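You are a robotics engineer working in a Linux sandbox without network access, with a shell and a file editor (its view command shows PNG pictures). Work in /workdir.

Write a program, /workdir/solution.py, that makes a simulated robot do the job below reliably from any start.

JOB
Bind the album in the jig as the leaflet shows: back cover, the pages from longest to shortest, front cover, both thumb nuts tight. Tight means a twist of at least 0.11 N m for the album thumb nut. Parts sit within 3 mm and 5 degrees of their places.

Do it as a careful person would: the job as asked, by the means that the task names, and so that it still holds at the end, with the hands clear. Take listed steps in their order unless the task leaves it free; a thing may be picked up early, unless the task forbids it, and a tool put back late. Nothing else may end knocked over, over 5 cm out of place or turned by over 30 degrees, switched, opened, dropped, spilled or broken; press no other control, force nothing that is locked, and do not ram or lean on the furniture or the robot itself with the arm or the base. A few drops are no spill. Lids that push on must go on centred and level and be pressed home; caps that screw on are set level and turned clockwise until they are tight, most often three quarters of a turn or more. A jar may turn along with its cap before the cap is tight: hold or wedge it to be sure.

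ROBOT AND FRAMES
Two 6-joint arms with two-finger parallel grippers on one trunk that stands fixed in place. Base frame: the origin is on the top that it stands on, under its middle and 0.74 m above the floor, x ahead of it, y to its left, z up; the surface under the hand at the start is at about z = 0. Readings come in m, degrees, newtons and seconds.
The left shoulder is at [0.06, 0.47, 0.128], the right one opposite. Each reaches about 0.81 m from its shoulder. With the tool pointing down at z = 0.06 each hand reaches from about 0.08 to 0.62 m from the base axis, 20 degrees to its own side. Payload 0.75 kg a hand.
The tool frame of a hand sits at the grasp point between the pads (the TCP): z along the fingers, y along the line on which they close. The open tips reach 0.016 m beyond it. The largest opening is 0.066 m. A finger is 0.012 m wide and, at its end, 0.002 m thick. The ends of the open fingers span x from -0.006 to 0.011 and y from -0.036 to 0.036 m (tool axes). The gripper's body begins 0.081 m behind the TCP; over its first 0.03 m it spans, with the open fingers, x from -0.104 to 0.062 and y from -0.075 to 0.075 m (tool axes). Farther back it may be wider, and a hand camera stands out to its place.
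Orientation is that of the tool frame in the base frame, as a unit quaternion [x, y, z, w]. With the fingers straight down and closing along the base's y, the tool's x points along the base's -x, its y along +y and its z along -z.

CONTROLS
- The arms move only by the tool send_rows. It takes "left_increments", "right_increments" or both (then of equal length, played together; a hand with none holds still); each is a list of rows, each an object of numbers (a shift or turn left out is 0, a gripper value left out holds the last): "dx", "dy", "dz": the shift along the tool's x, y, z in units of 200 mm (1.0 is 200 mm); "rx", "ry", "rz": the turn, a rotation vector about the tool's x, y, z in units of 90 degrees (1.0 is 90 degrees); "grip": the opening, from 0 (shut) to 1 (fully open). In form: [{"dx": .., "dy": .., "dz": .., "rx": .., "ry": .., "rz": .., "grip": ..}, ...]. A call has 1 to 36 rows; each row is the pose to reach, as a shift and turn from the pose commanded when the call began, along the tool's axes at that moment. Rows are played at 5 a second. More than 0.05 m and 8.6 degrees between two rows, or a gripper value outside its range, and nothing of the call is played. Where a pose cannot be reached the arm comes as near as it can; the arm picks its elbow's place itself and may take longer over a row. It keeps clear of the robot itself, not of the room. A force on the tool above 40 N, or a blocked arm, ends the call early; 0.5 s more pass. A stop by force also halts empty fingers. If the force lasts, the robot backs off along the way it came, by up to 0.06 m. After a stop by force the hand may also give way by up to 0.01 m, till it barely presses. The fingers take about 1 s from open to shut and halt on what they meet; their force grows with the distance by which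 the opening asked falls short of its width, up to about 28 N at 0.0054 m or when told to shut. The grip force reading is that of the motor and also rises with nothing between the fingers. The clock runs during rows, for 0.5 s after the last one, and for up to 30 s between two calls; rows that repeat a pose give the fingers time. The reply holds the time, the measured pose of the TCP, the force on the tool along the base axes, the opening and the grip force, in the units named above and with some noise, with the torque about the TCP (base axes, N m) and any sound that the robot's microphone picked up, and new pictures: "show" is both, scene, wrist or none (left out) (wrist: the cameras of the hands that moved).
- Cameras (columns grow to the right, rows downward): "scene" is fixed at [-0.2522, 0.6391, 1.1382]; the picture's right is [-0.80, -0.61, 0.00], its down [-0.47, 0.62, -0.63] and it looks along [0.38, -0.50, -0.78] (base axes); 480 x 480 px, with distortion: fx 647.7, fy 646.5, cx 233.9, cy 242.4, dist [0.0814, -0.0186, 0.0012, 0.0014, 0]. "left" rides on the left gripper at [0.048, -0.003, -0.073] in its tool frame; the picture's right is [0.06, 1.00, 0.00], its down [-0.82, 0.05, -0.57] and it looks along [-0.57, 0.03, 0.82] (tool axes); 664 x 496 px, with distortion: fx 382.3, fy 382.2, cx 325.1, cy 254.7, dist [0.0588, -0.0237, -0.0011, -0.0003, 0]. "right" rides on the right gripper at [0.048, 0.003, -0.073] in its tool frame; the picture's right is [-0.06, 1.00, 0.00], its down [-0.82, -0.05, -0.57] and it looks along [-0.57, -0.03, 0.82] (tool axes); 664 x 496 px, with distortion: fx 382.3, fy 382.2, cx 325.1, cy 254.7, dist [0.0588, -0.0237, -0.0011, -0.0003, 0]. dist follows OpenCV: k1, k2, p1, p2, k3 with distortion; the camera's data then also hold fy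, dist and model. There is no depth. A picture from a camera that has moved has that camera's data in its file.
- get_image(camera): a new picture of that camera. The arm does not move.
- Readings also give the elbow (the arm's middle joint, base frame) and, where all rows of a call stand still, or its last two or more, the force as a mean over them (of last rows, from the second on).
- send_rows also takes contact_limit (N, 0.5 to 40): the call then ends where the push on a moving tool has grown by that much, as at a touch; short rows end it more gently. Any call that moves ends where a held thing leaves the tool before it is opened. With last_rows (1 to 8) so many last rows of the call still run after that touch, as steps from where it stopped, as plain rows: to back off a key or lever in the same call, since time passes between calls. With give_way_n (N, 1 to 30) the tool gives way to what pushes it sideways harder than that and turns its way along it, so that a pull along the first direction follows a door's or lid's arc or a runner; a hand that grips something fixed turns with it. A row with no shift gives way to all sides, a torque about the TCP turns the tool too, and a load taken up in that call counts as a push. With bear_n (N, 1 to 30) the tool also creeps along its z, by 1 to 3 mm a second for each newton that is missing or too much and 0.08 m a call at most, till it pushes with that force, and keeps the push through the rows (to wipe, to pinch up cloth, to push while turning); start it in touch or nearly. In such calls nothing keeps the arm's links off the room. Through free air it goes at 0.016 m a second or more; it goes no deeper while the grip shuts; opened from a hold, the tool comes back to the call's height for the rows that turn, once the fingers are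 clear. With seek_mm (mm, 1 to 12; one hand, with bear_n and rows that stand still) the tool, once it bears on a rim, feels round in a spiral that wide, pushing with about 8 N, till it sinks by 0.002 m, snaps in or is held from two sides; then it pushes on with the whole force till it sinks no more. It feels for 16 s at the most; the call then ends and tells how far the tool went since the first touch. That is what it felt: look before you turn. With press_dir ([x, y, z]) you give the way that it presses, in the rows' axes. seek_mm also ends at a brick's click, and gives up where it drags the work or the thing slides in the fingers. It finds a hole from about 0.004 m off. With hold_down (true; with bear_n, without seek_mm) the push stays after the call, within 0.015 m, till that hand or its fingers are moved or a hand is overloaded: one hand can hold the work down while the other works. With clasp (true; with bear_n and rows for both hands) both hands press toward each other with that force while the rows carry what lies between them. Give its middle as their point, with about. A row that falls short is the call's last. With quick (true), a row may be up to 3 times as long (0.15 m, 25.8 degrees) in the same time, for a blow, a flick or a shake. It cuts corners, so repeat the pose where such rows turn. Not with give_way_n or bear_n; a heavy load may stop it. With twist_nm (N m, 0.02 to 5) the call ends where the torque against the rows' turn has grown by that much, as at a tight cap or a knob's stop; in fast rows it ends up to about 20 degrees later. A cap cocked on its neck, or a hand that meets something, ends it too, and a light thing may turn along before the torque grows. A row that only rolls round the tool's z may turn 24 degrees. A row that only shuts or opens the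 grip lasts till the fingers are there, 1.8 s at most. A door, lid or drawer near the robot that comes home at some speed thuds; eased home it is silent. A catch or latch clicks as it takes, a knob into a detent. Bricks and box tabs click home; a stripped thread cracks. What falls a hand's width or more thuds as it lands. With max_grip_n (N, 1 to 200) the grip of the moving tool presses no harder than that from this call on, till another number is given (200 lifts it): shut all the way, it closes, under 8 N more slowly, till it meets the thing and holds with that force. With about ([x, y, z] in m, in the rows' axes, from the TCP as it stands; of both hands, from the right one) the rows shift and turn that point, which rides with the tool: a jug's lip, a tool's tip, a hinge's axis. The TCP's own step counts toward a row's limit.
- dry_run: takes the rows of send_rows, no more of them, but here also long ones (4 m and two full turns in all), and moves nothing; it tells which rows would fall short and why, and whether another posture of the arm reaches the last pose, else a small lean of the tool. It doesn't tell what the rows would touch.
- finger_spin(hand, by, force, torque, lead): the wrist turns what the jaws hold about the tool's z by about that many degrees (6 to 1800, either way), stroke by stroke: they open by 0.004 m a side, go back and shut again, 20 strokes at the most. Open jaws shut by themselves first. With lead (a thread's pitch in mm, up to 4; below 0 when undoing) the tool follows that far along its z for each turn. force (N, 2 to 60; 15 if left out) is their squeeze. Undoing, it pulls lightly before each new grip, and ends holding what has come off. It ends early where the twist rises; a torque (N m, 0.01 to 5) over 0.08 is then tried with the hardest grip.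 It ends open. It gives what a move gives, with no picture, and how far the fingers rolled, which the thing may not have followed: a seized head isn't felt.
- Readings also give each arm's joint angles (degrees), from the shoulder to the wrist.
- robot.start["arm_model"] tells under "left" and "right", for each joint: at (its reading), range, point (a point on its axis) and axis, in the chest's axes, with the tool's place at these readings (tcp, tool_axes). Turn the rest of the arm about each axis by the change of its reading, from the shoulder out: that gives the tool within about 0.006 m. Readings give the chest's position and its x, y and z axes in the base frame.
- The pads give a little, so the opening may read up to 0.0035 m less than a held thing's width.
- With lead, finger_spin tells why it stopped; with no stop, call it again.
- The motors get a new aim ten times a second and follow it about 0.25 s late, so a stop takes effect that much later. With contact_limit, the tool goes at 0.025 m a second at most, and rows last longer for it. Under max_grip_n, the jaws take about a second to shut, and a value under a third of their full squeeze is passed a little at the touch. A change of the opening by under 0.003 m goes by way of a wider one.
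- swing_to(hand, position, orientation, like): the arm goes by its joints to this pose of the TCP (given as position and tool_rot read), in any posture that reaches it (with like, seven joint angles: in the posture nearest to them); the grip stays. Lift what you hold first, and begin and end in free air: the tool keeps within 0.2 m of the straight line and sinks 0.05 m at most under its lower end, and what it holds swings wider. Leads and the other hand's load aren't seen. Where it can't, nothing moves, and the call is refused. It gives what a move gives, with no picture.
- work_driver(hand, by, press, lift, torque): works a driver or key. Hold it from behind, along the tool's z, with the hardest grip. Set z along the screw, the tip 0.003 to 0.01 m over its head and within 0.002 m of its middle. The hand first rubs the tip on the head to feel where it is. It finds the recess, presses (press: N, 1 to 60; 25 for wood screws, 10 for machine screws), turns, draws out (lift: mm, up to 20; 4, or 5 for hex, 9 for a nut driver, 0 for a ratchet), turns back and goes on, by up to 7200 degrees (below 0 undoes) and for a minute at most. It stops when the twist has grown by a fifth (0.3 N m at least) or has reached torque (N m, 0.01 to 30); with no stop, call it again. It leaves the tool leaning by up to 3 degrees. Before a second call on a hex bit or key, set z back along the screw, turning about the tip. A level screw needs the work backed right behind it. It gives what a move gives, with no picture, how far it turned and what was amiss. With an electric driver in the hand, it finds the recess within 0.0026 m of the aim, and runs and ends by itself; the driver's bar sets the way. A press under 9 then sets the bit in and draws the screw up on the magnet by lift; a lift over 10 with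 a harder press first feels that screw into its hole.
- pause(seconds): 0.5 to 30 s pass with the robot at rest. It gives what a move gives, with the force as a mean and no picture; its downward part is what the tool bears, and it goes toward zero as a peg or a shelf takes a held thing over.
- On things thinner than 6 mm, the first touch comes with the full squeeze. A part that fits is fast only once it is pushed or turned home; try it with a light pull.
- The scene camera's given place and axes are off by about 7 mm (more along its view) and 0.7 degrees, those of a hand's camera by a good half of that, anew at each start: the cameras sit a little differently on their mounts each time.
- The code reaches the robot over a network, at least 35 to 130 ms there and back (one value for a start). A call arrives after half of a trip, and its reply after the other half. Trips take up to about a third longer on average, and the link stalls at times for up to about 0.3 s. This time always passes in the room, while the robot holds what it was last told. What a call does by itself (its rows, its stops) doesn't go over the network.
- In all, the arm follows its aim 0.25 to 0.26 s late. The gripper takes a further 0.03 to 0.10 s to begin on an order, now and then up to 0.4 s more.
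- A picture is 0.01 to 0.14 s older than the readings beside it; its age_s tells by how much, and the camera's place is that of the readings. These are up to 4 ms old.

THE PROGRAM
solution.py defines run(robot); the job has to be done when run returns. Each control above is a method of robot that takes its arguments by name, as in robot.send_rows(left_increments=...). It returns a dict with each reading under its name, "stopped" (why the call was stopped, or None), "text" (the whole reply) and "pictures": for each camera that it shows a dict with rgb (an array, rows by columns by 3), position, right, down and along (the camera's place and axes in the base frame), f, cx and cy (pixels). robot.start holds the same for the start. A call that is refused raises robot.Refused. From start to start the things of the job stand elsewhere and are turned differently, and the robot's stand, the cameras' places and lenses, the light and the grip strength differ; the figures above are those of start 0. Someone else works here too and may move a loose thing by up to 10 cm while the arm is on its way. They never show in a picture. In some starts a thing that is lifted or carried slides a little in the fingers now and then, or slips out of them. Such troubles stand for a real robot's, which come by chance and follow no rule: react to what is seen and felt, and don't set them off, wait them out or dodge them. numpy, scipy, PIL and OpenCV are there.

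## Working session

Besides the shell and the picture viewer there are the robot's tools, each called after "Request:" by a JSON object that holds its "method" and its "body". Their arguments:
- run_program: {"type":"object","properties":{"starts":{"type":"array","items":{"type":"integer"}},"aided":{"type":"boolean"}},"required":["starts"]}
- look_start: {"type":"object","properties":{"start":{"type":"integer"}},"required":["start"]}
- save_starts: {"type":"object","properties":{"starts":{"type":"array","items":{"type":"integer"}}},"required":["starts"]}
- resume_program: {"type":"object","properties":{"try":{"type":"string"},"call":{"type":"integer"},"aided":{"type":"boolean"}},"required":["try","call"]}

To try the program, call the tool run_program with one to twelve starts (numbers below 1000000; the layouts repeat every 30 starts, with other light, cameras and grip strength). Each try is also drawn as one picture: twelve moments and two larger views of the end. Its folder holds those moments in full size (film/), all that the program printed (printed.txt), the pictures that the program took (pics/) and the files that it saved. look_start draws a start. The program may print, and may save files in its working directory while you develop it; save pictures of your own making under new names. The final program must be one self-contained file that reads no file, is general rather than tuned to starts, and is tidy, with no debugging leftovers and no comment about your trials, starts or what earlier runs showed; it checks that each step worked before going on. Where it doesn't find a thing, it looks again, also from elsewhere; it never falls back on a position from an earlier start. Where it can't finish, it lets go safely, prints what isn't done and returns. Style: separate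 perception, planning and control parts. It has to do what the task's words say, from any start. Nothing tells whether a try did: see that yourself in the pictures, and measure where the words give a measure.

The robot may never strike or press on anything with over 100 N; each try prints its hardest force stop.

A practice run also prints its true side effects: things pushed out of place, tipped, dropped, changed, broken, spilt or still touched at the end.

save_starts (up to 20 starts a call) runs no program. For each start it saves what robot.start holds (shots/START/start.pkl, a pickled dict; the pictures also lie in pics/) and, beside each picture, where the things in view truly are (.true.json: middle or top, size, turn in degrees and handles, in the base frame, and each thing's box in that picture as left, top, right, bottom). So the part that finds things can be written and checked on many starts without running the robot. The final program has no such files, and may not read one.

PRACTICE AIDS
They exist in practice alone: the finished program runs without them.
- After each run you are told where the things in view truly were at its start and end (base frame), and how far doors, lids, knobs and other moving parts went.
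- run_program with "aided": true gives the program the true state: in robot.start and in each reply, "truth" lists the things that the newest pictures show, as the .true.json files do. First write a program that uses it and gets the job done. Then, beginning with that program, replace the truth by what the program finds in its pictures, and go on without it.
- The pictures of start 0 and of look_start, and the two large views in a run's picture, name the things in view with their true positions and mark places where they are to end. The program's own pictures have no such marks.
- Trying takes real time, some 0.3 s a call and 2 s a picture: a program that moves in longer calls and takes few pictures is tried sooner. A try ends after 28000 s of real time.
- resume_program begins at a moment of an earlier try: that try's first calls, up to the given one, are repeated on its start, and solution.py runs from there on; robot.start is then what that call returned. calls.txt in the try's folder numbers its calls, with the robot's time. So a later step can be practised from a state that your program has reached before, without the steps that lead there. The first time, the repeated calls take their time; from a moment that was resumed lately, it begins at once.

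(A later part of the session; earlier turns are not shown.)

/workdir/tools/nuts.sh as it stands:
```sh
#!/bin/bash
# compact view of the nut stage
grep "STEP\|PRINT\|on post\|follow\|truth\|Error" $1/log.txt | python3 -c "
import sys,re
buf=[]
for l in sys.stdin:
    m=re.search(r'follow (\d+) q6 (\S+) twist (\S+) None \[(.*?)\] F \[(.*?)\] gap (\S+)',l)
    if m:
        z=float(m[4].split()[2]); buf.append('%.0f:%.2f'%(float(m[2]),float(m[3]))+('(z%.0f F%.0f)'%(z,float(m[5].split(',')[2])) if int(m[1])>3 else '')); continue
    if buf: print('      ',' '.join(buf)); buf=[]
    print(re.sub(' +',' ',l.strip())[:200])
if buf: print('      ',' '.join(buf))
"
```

View /workdir/view/m.png

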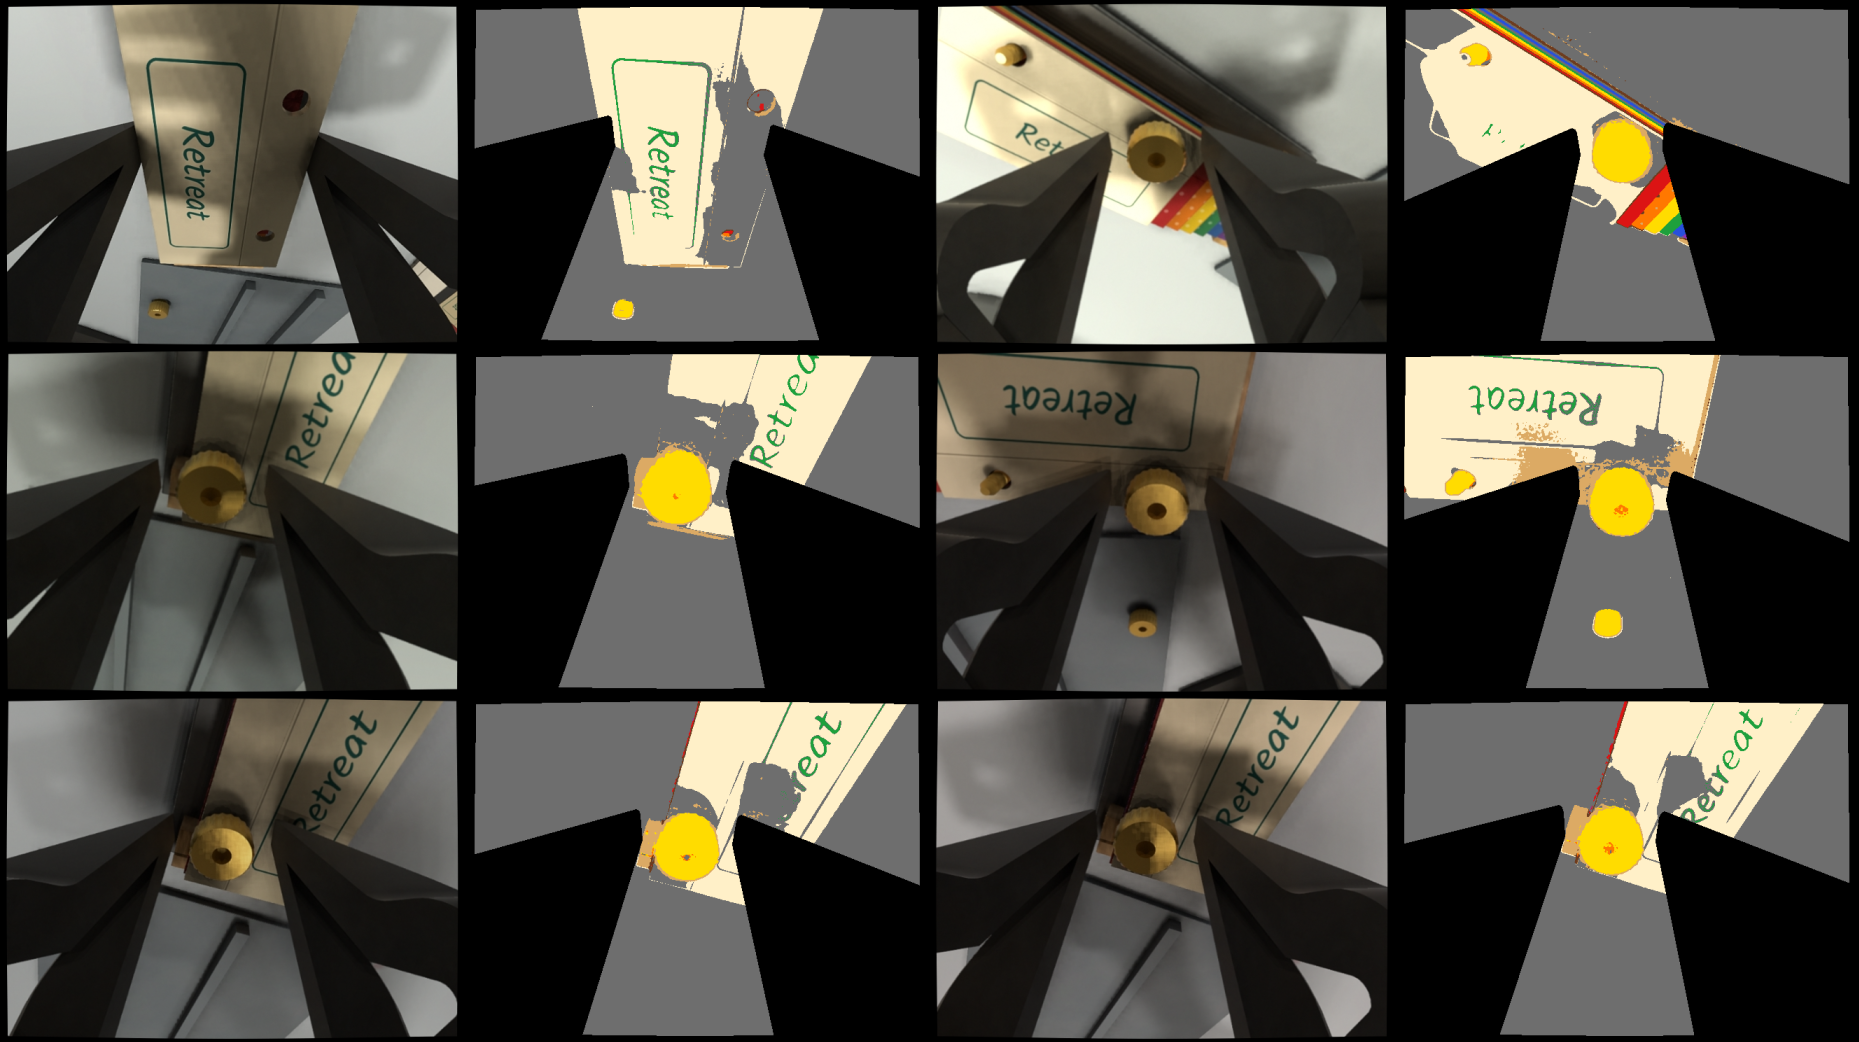

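```bash
cd /workdir && grep -n "PRINT\|STEP\|STOPPED" runs/032_start78/log.txt | tail -12; n=$(grep -n "PRINT.*nut" runs/032_start78/log.txt | head -1 | cut -d: -f1); sed -n "$((n-22)),$((n+25))p" runs/032_start78/log.txt | cut -c1-190
```

```text
522:[540.0 c361 p70] PRINT the orange page is caught; lifting it again
526:[542.8 c364 p71] PRINT the orange page does not go down
536:[561.1 c373 p71] STEP orange page
609:[644.2 c432 p80] STEP red page
675:[708.9 c478 p88] STEP front cover
736:[758.5 c520 p96] STEP first thumb nut
765:[783.9 c541 p100] send_rows {} STOPPED stopped in row 1 (left hand): the held thing left the tool; the commanded pose is now the measured one
767:[783.9 c541 p100] PRINT the left arm stopped: stopped in row 1 (left hand): the held thing left the tool; the commanded pose is now the measured one
774:[800.1 c549 p101] STEP first thumb nut
839:[858.6 c598 p109] STEP first thumb nut
1048:[1013.6 c705 p122] STEP second thumb nut
1113:[1066.5 c750 p130] STEP second thumb nutsed: invalid option -- '2'
Usage: sed [OPTION]... {script-only-if-no-other-script} [input-file]...

  -n, --quiet, --silent
                 suppress automatic printing of pattern space
      --debug
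                 annotate program execution
  -e script, --expression=script
                 add the script to the commands to be executed
  -f script-file, --file=script-file
                 add the contents of script-file to the commands to be executed
  --follow-symlinks
                 follow symlinks when processing in place
  -i[SUFFIX], --in-place[=SUFFIX]
                 edit files in place (makes backup if SUFFIX supplied)
  -l N, --line-length=N
                 specify the desired line-wrap length for the 'l' command
  --posix
                 disable all GNU extensions.
  -E, -r, --regexp-extended
                 use extended regular expressions in the script
                 (for portability use POSIX -E).
  -s, --separate
                 consider files as separate rather than as a single,
                 continuous long stream.
      --sandbox
                 operate in sandbox mode (disable e/r/w commands).
  -u, --unbuffered
                 load minimal amounts of data from the input files and flush
                 the output buffers more often
  -z, --null-data
                 separate lines by NUL characters
      --help     display this help and exit
      --version  output version information and exit

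If no -e, --expression, -f, or --file option is given, then the first
non-option argument is taken as the sed script to interpret.  All
remaining arguments are names of input files; if no input files are
specified, then the standard input is read.

GNU sed home page: <https://www.gnu.org/software/sed/>.
General help using GNU software: <https://www.gnu.org/gethelp/>.
```

```bash
cd /workdir && tools/nuts.sh runs/032_start67 | sed -n '9,60p' | cut -c1-260; grep -h "PRINT" runs/032_*/log.txt | cut -d']' -f2 | sort | uniq -c
```

```text
[577.7 c380 p74] STEP first thumb nut
[635.6 c425 p82] STEP first thumb nut
       -108:0.07 -64:0.10 -19:0.05 27:0.07 72:0.07 117:0.08 -152:-0.06(z100 F1)
[655.8 c436 p83] on post [254.79 22.94 53.53 0.04 0.56] height 5.8 in hand [-2.23 -1.1 46.06] off post [-0.07 0.26 -3.64]
[664.1 c444 p84] on post [255.1 23.16 53.54 -0.05 0.29] height 5.8 in hand [ 0.59 -0.01 23.06] off post [ 0.61 0.77 -3.63]
       158:0.14(z74 F1) 158:0.14 -151:-0.04(z76 F0)
[676.8 c451 p85] on post [254.96 22.99 52.81 0.02 0.51] height 5.1 in hand [-0.07 0.25 22.99] off post [ 0.71 0.78 -4.37]
       158:0.07(z75 F1) 158:0.12 -151:-0.04(z74 F-1)
[689.3 c458 p86] on post [255.3 22.78 51.99 -0.08 0.7 ] height 4.3 in hand [ 0.7 0.27 22.52] off post [ 1.1 0.69 -5.18]
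       159:0.08(z73 F3) 159:0.11 -150:-0.06(z73 F1)
[702.1 c465 p87] on post [255.17 22.72 51.48 0.03 1.15] height 3.8 in hand [ 0.05 1.42 21.38] off post [ 1.02 0.67 -5.69]
       159:0.11(z71 F4) 159:0.12 -150:-0.09(z69 F1)
[714.7 c472 p88] on post [255.38 22.7 50.46 0.05 1.27] height 2.8 in hand [ 0.24 1.39 18.21] off post [ 1.21 0.63 -6.72]
[721.9 c478 p89] on post [255.52 22.72 50.15 0.03 0.72] height 2.5 in hand [ 0.24 0.12 22.2 ] off post [ 1.31 0.65 -7.03]
       157:0.08(z70 F0) 157:0.07 -152:-0.08(z71 F0)
[734.5 c485 p90] on post [255.17 22.96 49.48 -0.12 1.2 ] height 1.8 in hand [ 0.45 1.3 21.17] off post [ 1. 0.88 -7.7 ]
       55:0.09(z70 F1) 71:0.15 86:0.10 101:0.06 115:0.11 130:0.14 146:0.10 161:0.12 161:0.10 -152:-0.03(z71 F-0)
[751.5 c499 p91] on post [255.63 23.72 48.54 0.08 1.33] height 0.8 in hand [ 0.86 0.17 22.6 ] off post [ 1.44 1.56 -8.64]
       -137:0.09 -122:0.06 -108:0.11 -93:0.13 -77:0.10 -62:0.11 -47:0.07 -32:0.07 -17:0.07 -2:0.09 13:0.11 28:0.07 42:0.14 57:0.12 72:0.11 88:0.09 102:0.12 117:0.14 133:0.04 147:0.17 162:0.21 163:0.06 -151:-0.06(z69 F0)
[777.8 c526 p92] on post [255.4 22.78 47.58 0.02 1.15] height -0.1 in hand [-0.75 0.4 21.77] off post [ 1.19 0.61 -9.6 ]
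       -137:0.15 -122:0.14 -108:0.39 -107:0.31
[788.5 c535 p92] STEP second thumb nut
[848.3 c581 p100] STEP second thumb nut
       112:0.12 66:0.08 22:0.07 -23:0.13 -68:0.11 -114:0.09 155:-0.08(z99 F-0)
[868.6 c592 p101] on post [255.7 84.38 53.49 0.05 0.42] height 5.8 in hand [ 0.59 1.07 45.86] off post [-0.14 0.08 -3.71]
[874.7 c598 p102] on post [255.72 84.21 53.6 0.03 0.5 ] height 5.9 in hand [ 0.76 -0.19 21.96] off post [-0.08 -0.06 -3.6 ]
       -153:0.11(z74 F3) -154:0.11 155:-0.11(z74 F0)
[886.8 c605 p103] PRINT the front cover is not seen where it was
[931.6 c621 p107] STEP second thumb nut
       112:0.10 68:0.08 23:0.13 -22:0.06 -67:0.11 -112:0.09 156:-0.06(z103 F1)
[962.0 c634 p108] on post [256.28 82.85 52.75 0.01 0.27] height 5.1 in hand [-3.37 0.24 50.67] off post [ 0.4 -0.29 -4.43]
[969.3 c641 p109] PRINT the front cover is not seen where it was
[1012.6 c657 p113] STEP second thumb nut
       112:0.11 67:0.10 22:0.05 -23:0.07 -68:0.06 -113:0.07 156:-0.10(z104 F1)
[1045.3 c670 p114] on post [256.24 83.12 52.89 0.01 0.53] height 5.2 in hand [-2.67 -0.04 50.81] off post [ 0.4 -0.2 -4.3]
[1053.4 c678 p115] PRINT the front cover is not seen where it was
[1098.1 c694 p119] STEP second thumb nut
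       112:0.07 67:0.10 22:0.11 -23:0.09 -68:0.10 -113:0.06 156:-0.11(z102 F-1)
[1128.7 c707 p120] on post [256.12 82.94 53. 0.02 0.21] height 5.3 in hand [-3.02 0.36 49.14] off post [ 0.26 -0.24 -4.19]
[1137.0 c715 p121] PRINT the front cover is not seen where it was
[1197.2 c737 p127] STEP second thumb nut
       112:0.08 67:0.15 22:0.04 -23:0.14 -68:0.12 -113:0.10 156:-0.06(z103 F-0)
[1227.5 c750 p128] on post [256.09 83.09 52.72 0.04 0.37] height 5.0 in hand [-3.5 1.71 50.55] off post [ 0.18 -0.06 -4.47]
[1235.5 c758 p129] on post [255.92 82.88 52.94 0.06 0.1 ] height 5.2 in hand [ 0.91 0.54 21.96] off post [ 0.05 -0.25 -4.24]
       -154:0.08(z73 F7) -154:0.10 155:-0.09(z74 F1)
[1247.5 c765 p130] on post [255.85 83.12 52.08 0.03 0.39] height 4.4 in hand [ 0.93 0.72 21.53] off post [ 0. -0.04 -5.1 ]
       -154:0.07(z72 F8) -154:0.09 155:-0.05(z72 F1)
[1260.0 c772 p131] PRINT the front cover is not seen where it was
[1319.2 c794 p137] STEP second thumb nut
       112:0.08 67:0.10 22:0.10 -23:0.08 -68:0.07 -113:0.08 155:-0.08(z103 F1)
[1350.0 c807 p138] on post [256.17 82.88 51.24 0.03 0.48] height 3.5 in hand [-4.17 0.51 51.28] off post [ 0.29 -0.21 -5.95]
[1358.6 c815 p139] PRINT the front cover is not seen where it was
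      2  PRINT not done: first thumb nut, second thumb nut
      2  PRINT not done: second thumb nut
      2  PRINT the first thumb nut is not seen where it was
     18  PRINT the front cover is not found
      1  PRINT the front cover is not seen in the fingers
     22  PRINT the front cover is not seen where it was
      1  PRINT the left arm stopped: stopped in row 1 (left hand): the held thing left the tool; the commanded pose is now the measured one
      1  PRINT the orange page does not go down
      3  PRINT the orange page is caught; lifting it again
      1  PRINT the yellow page is caught; lifting it again
      1  PRINT the yellow page lies badly in the fingers
```

```bash
cd /workdir && sed -n "752,790p" runs/032_start78/log.txt | cut -c1-190; tools/nuts.sh runs/032_start67 | tail -12 | cut -c1-330
```

```text
[773.3 c531 p99]   move l to [ 253.89 -119.16   47.14  108.22   20.  ] err [-0.23  0.16 -0.05  0.16 -0.08  0.04] F [0.2, 0.0, 2.9]
[773.3 c531 p99]   lowered, left -0.1
[774.5 c532 p99]   move l to [ 253.89 -119.16   40.77  108.22   20.  ] err [-1.14  1.13 -3.61  0.28  0.71 -0.04] F [-3.2, 11.8, -0.5]
[775.5 c533 p99]   move l to [ 253.89 -119.16   32.65  108.22   20.  ] err [ 0.77 -1.94  3.85  0.1  -0.16  0.12] F [-0.8, 0.9, 2.8]
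[776.5 c534 p99]   move l to [ 253.89 -119.16   32.32  108.22   20.  ] err [ 0.39 -1.35  1.47  0.1  -0.18  0.17] F [1.1, -3.2, 2.4]
[777.5 c535 p99]   move l to [ 253.89 -119.16   28.14  108.22   20.  ] err [ 0.21 -0.46  1.54  0.11 -0.17  0.25] F [0.9, -2.2, 1.8]
[778.5 c536 p99]   move l to [ 253.89 -119.16   28.14  108.22   20.  ] err [ 0.84  0.36 -1.49 -0.14 -0.19 -0.14] F [1.9, -3.2, 2.6]
[778.5 c536 p99]   lowered, left -1.5
[780.1 c537 p99]   opening l 0 -> 0.021 31.3
[781.7 c538 p99]   move l to [ 254.61 -118.8    46.57  108.28   20.09] err [-1.04  0.02  1.99  0.14 -0.23 -0.06] F [2.3, -5.8, -3.5]
[782.8 c540 p100]     fit first thumb nut 0.11 2/15 d [-1.58 -2.36 -0.49  0.06 -0.06  0.  ] sd [1.35 0.26 1.8  2.   2.   2.  ]
[782.8 c540 p100]     fit first thumb nut 0.80 48/15 d [ -2.97 -10.67 -14.04 -91.92  50.26  -1.41] sd [0.67 0.43 0.56 1.2  1.24 4.84]
[782.8 c540 p100]   held True [ 21.6  -29.33   0.08 -93.7  -65.84  15.03]
[783.9 c541 p100] send_rows {} STOPPED stopped in row 1 (left hand): the held thing left the tool; the commanded pose is now the measured one
[783.9 c541 p100]    TEXT ['stopped in row 1 (left hand): the held thing left the tool; the commanded pose is now the measured one']
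[783.9 c541 p100] PRINT the left arm stopped: stopped in row 1 (left hand): the held thing left the tool; the commanded pose is now the measured one
[787.1 c543 p100]   opening l 35 -> 0.0351 0.2
[789.2 c544 p100]   move l to [ 253.76 -118.48  115.    108.32   20.26] err [-0.88  0.92  1.24  0.12 -0.17  0.13] F [0.5, -0.8, -3.3]
[790.6 c545 p100]   opening l 66 -> 0.0663 0.0
[795.8 c546 p100]   move l to [280. 470. 200. 180.   0.] err [ -4.78  -1.88 -10.31   2.3    1.15  -0.31] F [-3.3, 0.1, -4.3]
[799.0 c547 p100]   move r to [ 214.79 -175.69  170.   -117.74    0.  ] err [-1.87  2.85  3.25  1.   -1.    0.81] F [-3.2, -6.1, -2.1]
[800.1 c549 p101]   find first thumb nut pic 101 [ 250.34 -123.51    7.53   -0.78    0.  ]
[800.1 c549 p101] STEP first thumb nut
[803.8 c550 p101]   move r to [ 280. -470.  200.  180.    0.] err [-3.27 -0.57 -2.61 -1.37  0.46 -0.47] F [-3.9, 1.9, -3.3]
[807.6 c551 p101]   move l to [335.12 134.59 115.   131.31  20.  ] err [-1.45 -6.06  2.78  0.15 -0.43 -0.31] F [-3.5, 5.4, -0.7]
[808.6 c553 p102]   posts [ 0.33 -0.45 -0.1  -0.56]
[808.6 c553 p102]     fit front cover 1.00 125/125 d [-0.04  0.03 -0.15  0.26  0.4   0.23] sd [0.14 0.16 0.33 0.34 0.3  0.2 ]
[808.6 c553 p102]     fit post 0.89 16/18 d [ 0.09  0.01 -0.    0.    0.   -0.  ] sd [0.08 0.1  0.1  0.1  0.1  0.1 ]
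[808.6 c553 p102]     fit post 0.93 14/15 d [ 0.12 -0.   -0.   -0.    0.    0.  ] sd [0.14 0.11 0.1  0.1  0.1  0.1 ]
[808.6 c553 p102]   noticed [('front cover', array([334.56, 107.09,  44.69, -89.32,   0.01]))] misfits [1.71]
[808.6 c553 p102]   album [334.48 107.05  44.58 -89.13   0.47]
[808.6 c553 p102] PICK first thumb nut left [ 250.32 -123.51    7.53   -1.95    0.  ] grip [  3.17   0.   -22.29   0.   -20.     0.  ] cost 2.1 lean 0
[812.1 c554 p102]   move l to [ 249.35 -120.49   99.82  107.78   20.  ] err [-2.86 -0.94  4.36 -0.69 -0.54  0.58] F [-4.6, 13.5, -2.2]
[813.2 c556 p103]     fit first thumb nut 0.95 94/41 d [ 0.03  0.31 -1.46 -0.11 -0.1  -0.11] sd [0.25 0.4  0.61 0.65 0.6  2.99]
[813.2 c556 p103]   noticed [] misfits [0.77]
[815.1 c557 p103]   move l to [ 249.46 -120.11   56.77  107.8    20.  ] err [-0.42 -2.12  2.65 -0.25 -0.32  0.63] F [-1.3, 2.9, 1.5]
[816.2 c559 p104]     fit first thumb nut 0.90 90/50 d [-0.07  0.17 -0.27  0.11 -0.03  0.11] sd [0.24 0.4  0.44 0.57 0.5  2.98]
[816.2 c559 p104]   noticed [] misfits [0.54]
[817.7 c560 p104]   move l to [ 249.46 -120.04   53.36  107.8    20.  ] err [ 1.28 -0.69  1.99 -0.05 -0.25 -0.06] F [1.1, -3.2, 2.9]
[1452.5 c850 p146] on post [255.95 83.21 50.98 0.04 0.37] height 3.3 in hand [-2.49 1.5 51.39] off post [ 0.19 -0.05 -6.2 ]
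[1460.8 c858 p147] on post [255.68 83.1 51.19 0.05 0.53] height 3.5 in hand [ 1.42 0.33 21.3 ] off post [-0.02 -0.16 -5.99]
       -154:0.10(z71 F4) -154:0.14 155:-0.11(z71 F-0)
[1473.3 c865 p148] on post [256.08 83.04 50.22 0.01 0.4 ] height 2.5 in hand [ 1.23 -0.16 21.16] off post [ 0.3 -0.17 -6.97]
       -155:0.13(z70 F7) -155:0.10 154:-0.09(z70 F0)
[1485.9 c872 p149] on post [256.05 82.85 49.55 -0.01 0.18] height 1.9 in hand [ 1.3 -0.15 20.14] off post [ 0.26 -0.35 -7.63]
       -79:0.08(z69 F9) -94:0.12 -109:0.13 -124:0.07 -139:0.11 -154:0.15 -154:0.16 154:-0.07(z68 F2)
[1501.8 c884 p150] on post [256.13 82.97 48.62 -0.02 0.37] height 0.9 in hand [ 0.15 1.05 19.59] off post [ 0.28 -0.2 -8.56]
[1510.0 c891 p151] on post [256.06 82.71 48.78 0.09 0.23] height 1.1 in hand [ 0.13 0.25 22.18] off post [ 0.2 -0.44 -8.4 ]
       141:0.09 126:0.14 111:0.15 96:0.17 82:0.12 67:0.16 51:0.12 37:0.10 22:0.15 6:0.14 -8:0.10 -24:0.12 -39:0.10 -54:0.16 -69:0.10 -84:0.06 -99:0.09 -114:0.10 -129:0.12 -144:0.10 -159:0.19 -159:0.15 155:-0.15(z70 F-1)
[1536.0 c918 p152] on post [255.78 83.75 48. 0.03 0.21] height 0.3 in hand [-0.33 0.52 21.99] off post [-0.06 0.51 -9.18]
       141:0.33 126:0.26 126:0.28
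```

```bash
cd /workdir && for s in 61 62 64 66 69 70 78; do echo == $s; tools/nuts.sh runs/032_start$s | grep -v "on post\|STEP\|PRINT" | awk '{ if (NF>4 || $0 !~ /z/) print }' | sed 's/(z[0-9]* F[-0-9]*)//g; s/-\?[0-9]*://g' | cut -c5-200; done
```

```text
== 61
   0.11 0.11 0.05 0.13 0.09 0.10 -0.12
   0.14 0.12 -0.06
   0.12 0.11 -0.11
   0.12 0.13 -0.06
   0.13 0.09 -0.10
   0.10 0.07 -0.05
   0.12 0.11 0.14 0.13 0.11 0.14 0.16 0.09 0.12 0.13 -0.07
   0.09 0.11 0.12 0.12 0.03 0.12 0.09 0.09 0.05 0.09 0.11 0.07 0.08 0.07 0.07 0.15 0.09 0.10 0.14 0.18 0.20 0.10 -0.09
   0.18 0.30 0.32 0.24
   0.15 0.07 0.07 0.10 0.08 0.09 -0.09
   0.12 0.14 -0.06
   0.08 0.17 -0.10
   0.10 0.09 -0.14
   0.13 0.14 -0.09
   0.13 0.13 -0.05
   0.10 0.11 0.17 0.11 0.12 0.14 0.10 -0.10
   0.11 0.05 0.08 0.12 0.09 0.11 0.11 0.07 0.14 0.14 0.15 0.11 0.12 0.12 0.10 -0.06
   0.08 0.11 0.08 0.08 0.10 0.14 0.11 0.05 0.05 0.08 0.18 0.26 0.41 0.37
== 62
   0.08 0.07 0.06 0.05 0.06 0.06 -0.04
   0.08 0.05 -0.05
   0.10 0.07 -0.06
   0.05 0.08 -0.02
   0.07 0.06 -0.02
   0.06 0.03 -0.06
   0.07 0.12 -0.05
   0.08 0.06 0.12 0.10 0.10 0.09 0.09 0.09 0.09 0.08 0.09 0.11 0.06 0.12 0.06 0.03 0.07 0.14 0.20 0.18 -0.08
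   0.14 0.31 0.50 0.35
   0.04 0.03 0.03 0.04 0.03 0.04 -0.04
   0.16 0.14 -0.04
   0.07 0.10 0.00
   0.02 0.09 -0.04
   0.15 0.09 -0.08
   0.01 0.14 -0.04
   0.06 0.11 -0.02
   0.04 0.04 0.12 0.05 0.09 0.09 0.15 0.09 0.02 0.10 0.15 0.08 0.11 0.12 0.07 0.10 0.17 0.10 -0.08
   0.04 0.06 0.05 0.09 0.04 0.04 -0.04
   0.14 0.32 0.24
== 64
   0.09 0.14 0.05 0.12 0.10 0.08 -0.11
   0.12 0.14 -0.06
   0.06 0.11 -0.11
   0.12 0.12 -0.06
   0.08 0.11 -0.12
   0.08 0.05 -0.05
   0.11 0.09 -0.12
   0.17 0.01 0.09 0.12 0.14 0.11 0.12 0.12 0.10 0.15 0.10 0.11 0.10 0.14 0.10 0.09 0.14 0.08 0.13 0.16 0.22 0.11 -0.08
   0.13 0.34 0.40 0.23
   0.10 0.10 0.09 0.07 0.10 0.03 -0.03
   0.15 0.09 -0.12
   0.15 0.09 -0.05
   0.11 0.10 0.07 0.05 0.07 0.12 -0.09
   0.12 0.15 -0.09
   0.10 0.13 -0.10
   0.10 0.15 -0.04
   0.12 0.12 0.12 0.13 -0.10
   0.08 0.15 0.14 0.12 0.18 0.13 0.12 0.16 0.11 0.15 0.16 0.11 0.12 0.14 0.17 0.15 0.12 0.10 0.10 0.12 0.20 0.10 -0.11
   0.15 0.27 0.28 0.21
== 66
   0.04 0.05 0.02 0.04 0.08 0.08 -0.05
   0.12 0.16 -0.05
   0.09 0.11 -0.07
   0.11 0.13 -0.08
   0.12 0.13 -0.06
   0.13 0.13 -0.03
   0.10 0.14 -0.04
   0.09 0.10 0.04 0.08 0.07 0.07 0.10 0.08 0.08 0.03 0.03 0.05 0.09 0.05 0.12 0.10 0.11 0.14 0.15 0.17 0.15 -0.03
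   0.27 0.35 0.24
   0.05 0.07 0.04 0.06 0.09 0.04 -0.09
   0.09 0.09 -0.07
   0.08 0.04 -0.09
   0.11 0.08 -0.07
   0.07 0.08 -0.06
   0.12 0.13 -0.01
   0.06 0.12 0.04 0.10 0.10 0.09 0.13 0.12 -0.03
   0.09 0.07 0.10 0.10 0.07 0.12 0.05 0.10 0.11 0.08 0.10 0.12 0.08 0.11 0.09 0.14 0.09 0.09 0.13 0.18 0.30 0.20
== 69
   0.02 0.05 0.05 0.08 0.10 0.05 -0.03
   0.09 0.07 -0.02
   0.13 0.11 -0.05
   0.10 0.12 -0.02
   0.09 0.08 -0.09
   0.08 0.07 -0.05
   0.12 0.08 -0.14
   0.06 0.05 0.08 0.06 0.10 0.11 0.12 0.10 0.08 0.12 0.08 0.12 0.09 0.11 0.10 0.13 0.18 0.19 0.12 -0.06
   0.18 0.17 0.31 0.30
   0.06 0.02 0.08 0.03 0.06 0.07 -0.08
   0.10 0.08 -0.06
   0.10 0.12 -0.06
   0.06 0.12 -0.05
   0.10 0.09 -0.03
   0.09 0.10 -0.04
   0.09 0.07 -0.04
   0.11 0.10 0.12 0.11 0.09 0.09 0.09 0.09 0.08 0.06 0.04 0.09 0.08 0.11 -0.04
   0.10 0.20 0.18 0.18 0.37 0.26
== 70
   0.02 0.06 0.05 0.10 0.04 0.07 -0.05
   0.10 0.10 -0.07
   0.11 0.09 -0.06
   0.10 0.11 -0.07
   0.04 0.02 0.04 0.09 0.08 0.09 -0.07
   0.10 0.12 -0.03
   0.11 0.10 -0.04
   0.05 0.09 0.08 0.12 0.09 0.12 0.08 0.12 0.12 0.15 0.08 -0.02
   0.09 0.12 0.08 0.07 0.06 0.05 0.09 0.04 0.09 0.09 0.06 0.06 0.11 0.10 0.12 0.08 0.12 0.17 0.14 0.17 0.15 -0.04
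   0.14 0.23 0.19 0.10
   0.04 0.08 0.08 0.07 0.05 0.08 -0.05
   0.08 0.07 -0.03
   0.06 0.03 -0.07
   0.06 0.09 -0.03
   0.08 0.06 -0.05
   0.09 0.10 -0.05
   0.09 0.10 0.07 0.09 0.09 0.08 0.07 0.10 0.08 0.03 0.07 0.08 -0.04
   0.07 0.08 0.03 0.08 0.07 0.08 0.11 0.11 0.04 0.11 0.09 0.05 0.06 0.09 0.09 0.07 0.05 0.07 0.10 0.09 0.22 0.12 -0.05
   0.18 0.28 0.20 0.18
== 78
   0.10 0.08 0.11 0.06 0.10 0.12 -0.11
   0.12 0.14 -0.13
   0.13 0.11 -0.08
   0.13 0.12 -0.11
   0.09 0.09 -0.07
   0.11 0.11 -0.09
   0.11 0.10 -0.08
   0.09 0.07 0.09 0.13 0.06 0.14 0.13 0.18 0.28 0.24 -0.09
   0.27 0.31 0.25
   0.11 0.09 0.04 0.08 0.09 0.09 -0.09
   0.08 0.15 -0.07
   0.07 0.10 -0.11
   0.12 0.15 -0.08
   0.19 0.12 -0.09
   0.13 0.08 -0.08
   0.06 0.08 0.08 0.10 0.06 0.07 0.12 0.14 0.12 -0.04
   0.11 0.11 0.14 0.12 0.15 0.14 0.10 0.13 0.11 0.12 0.08 0.08 0.06 0.10 0.09 0.11 0.08 0.08 0.10 0.14 0.22 0.21 -0.08
   0.17 0.19 0.20 0.54 0.47
```

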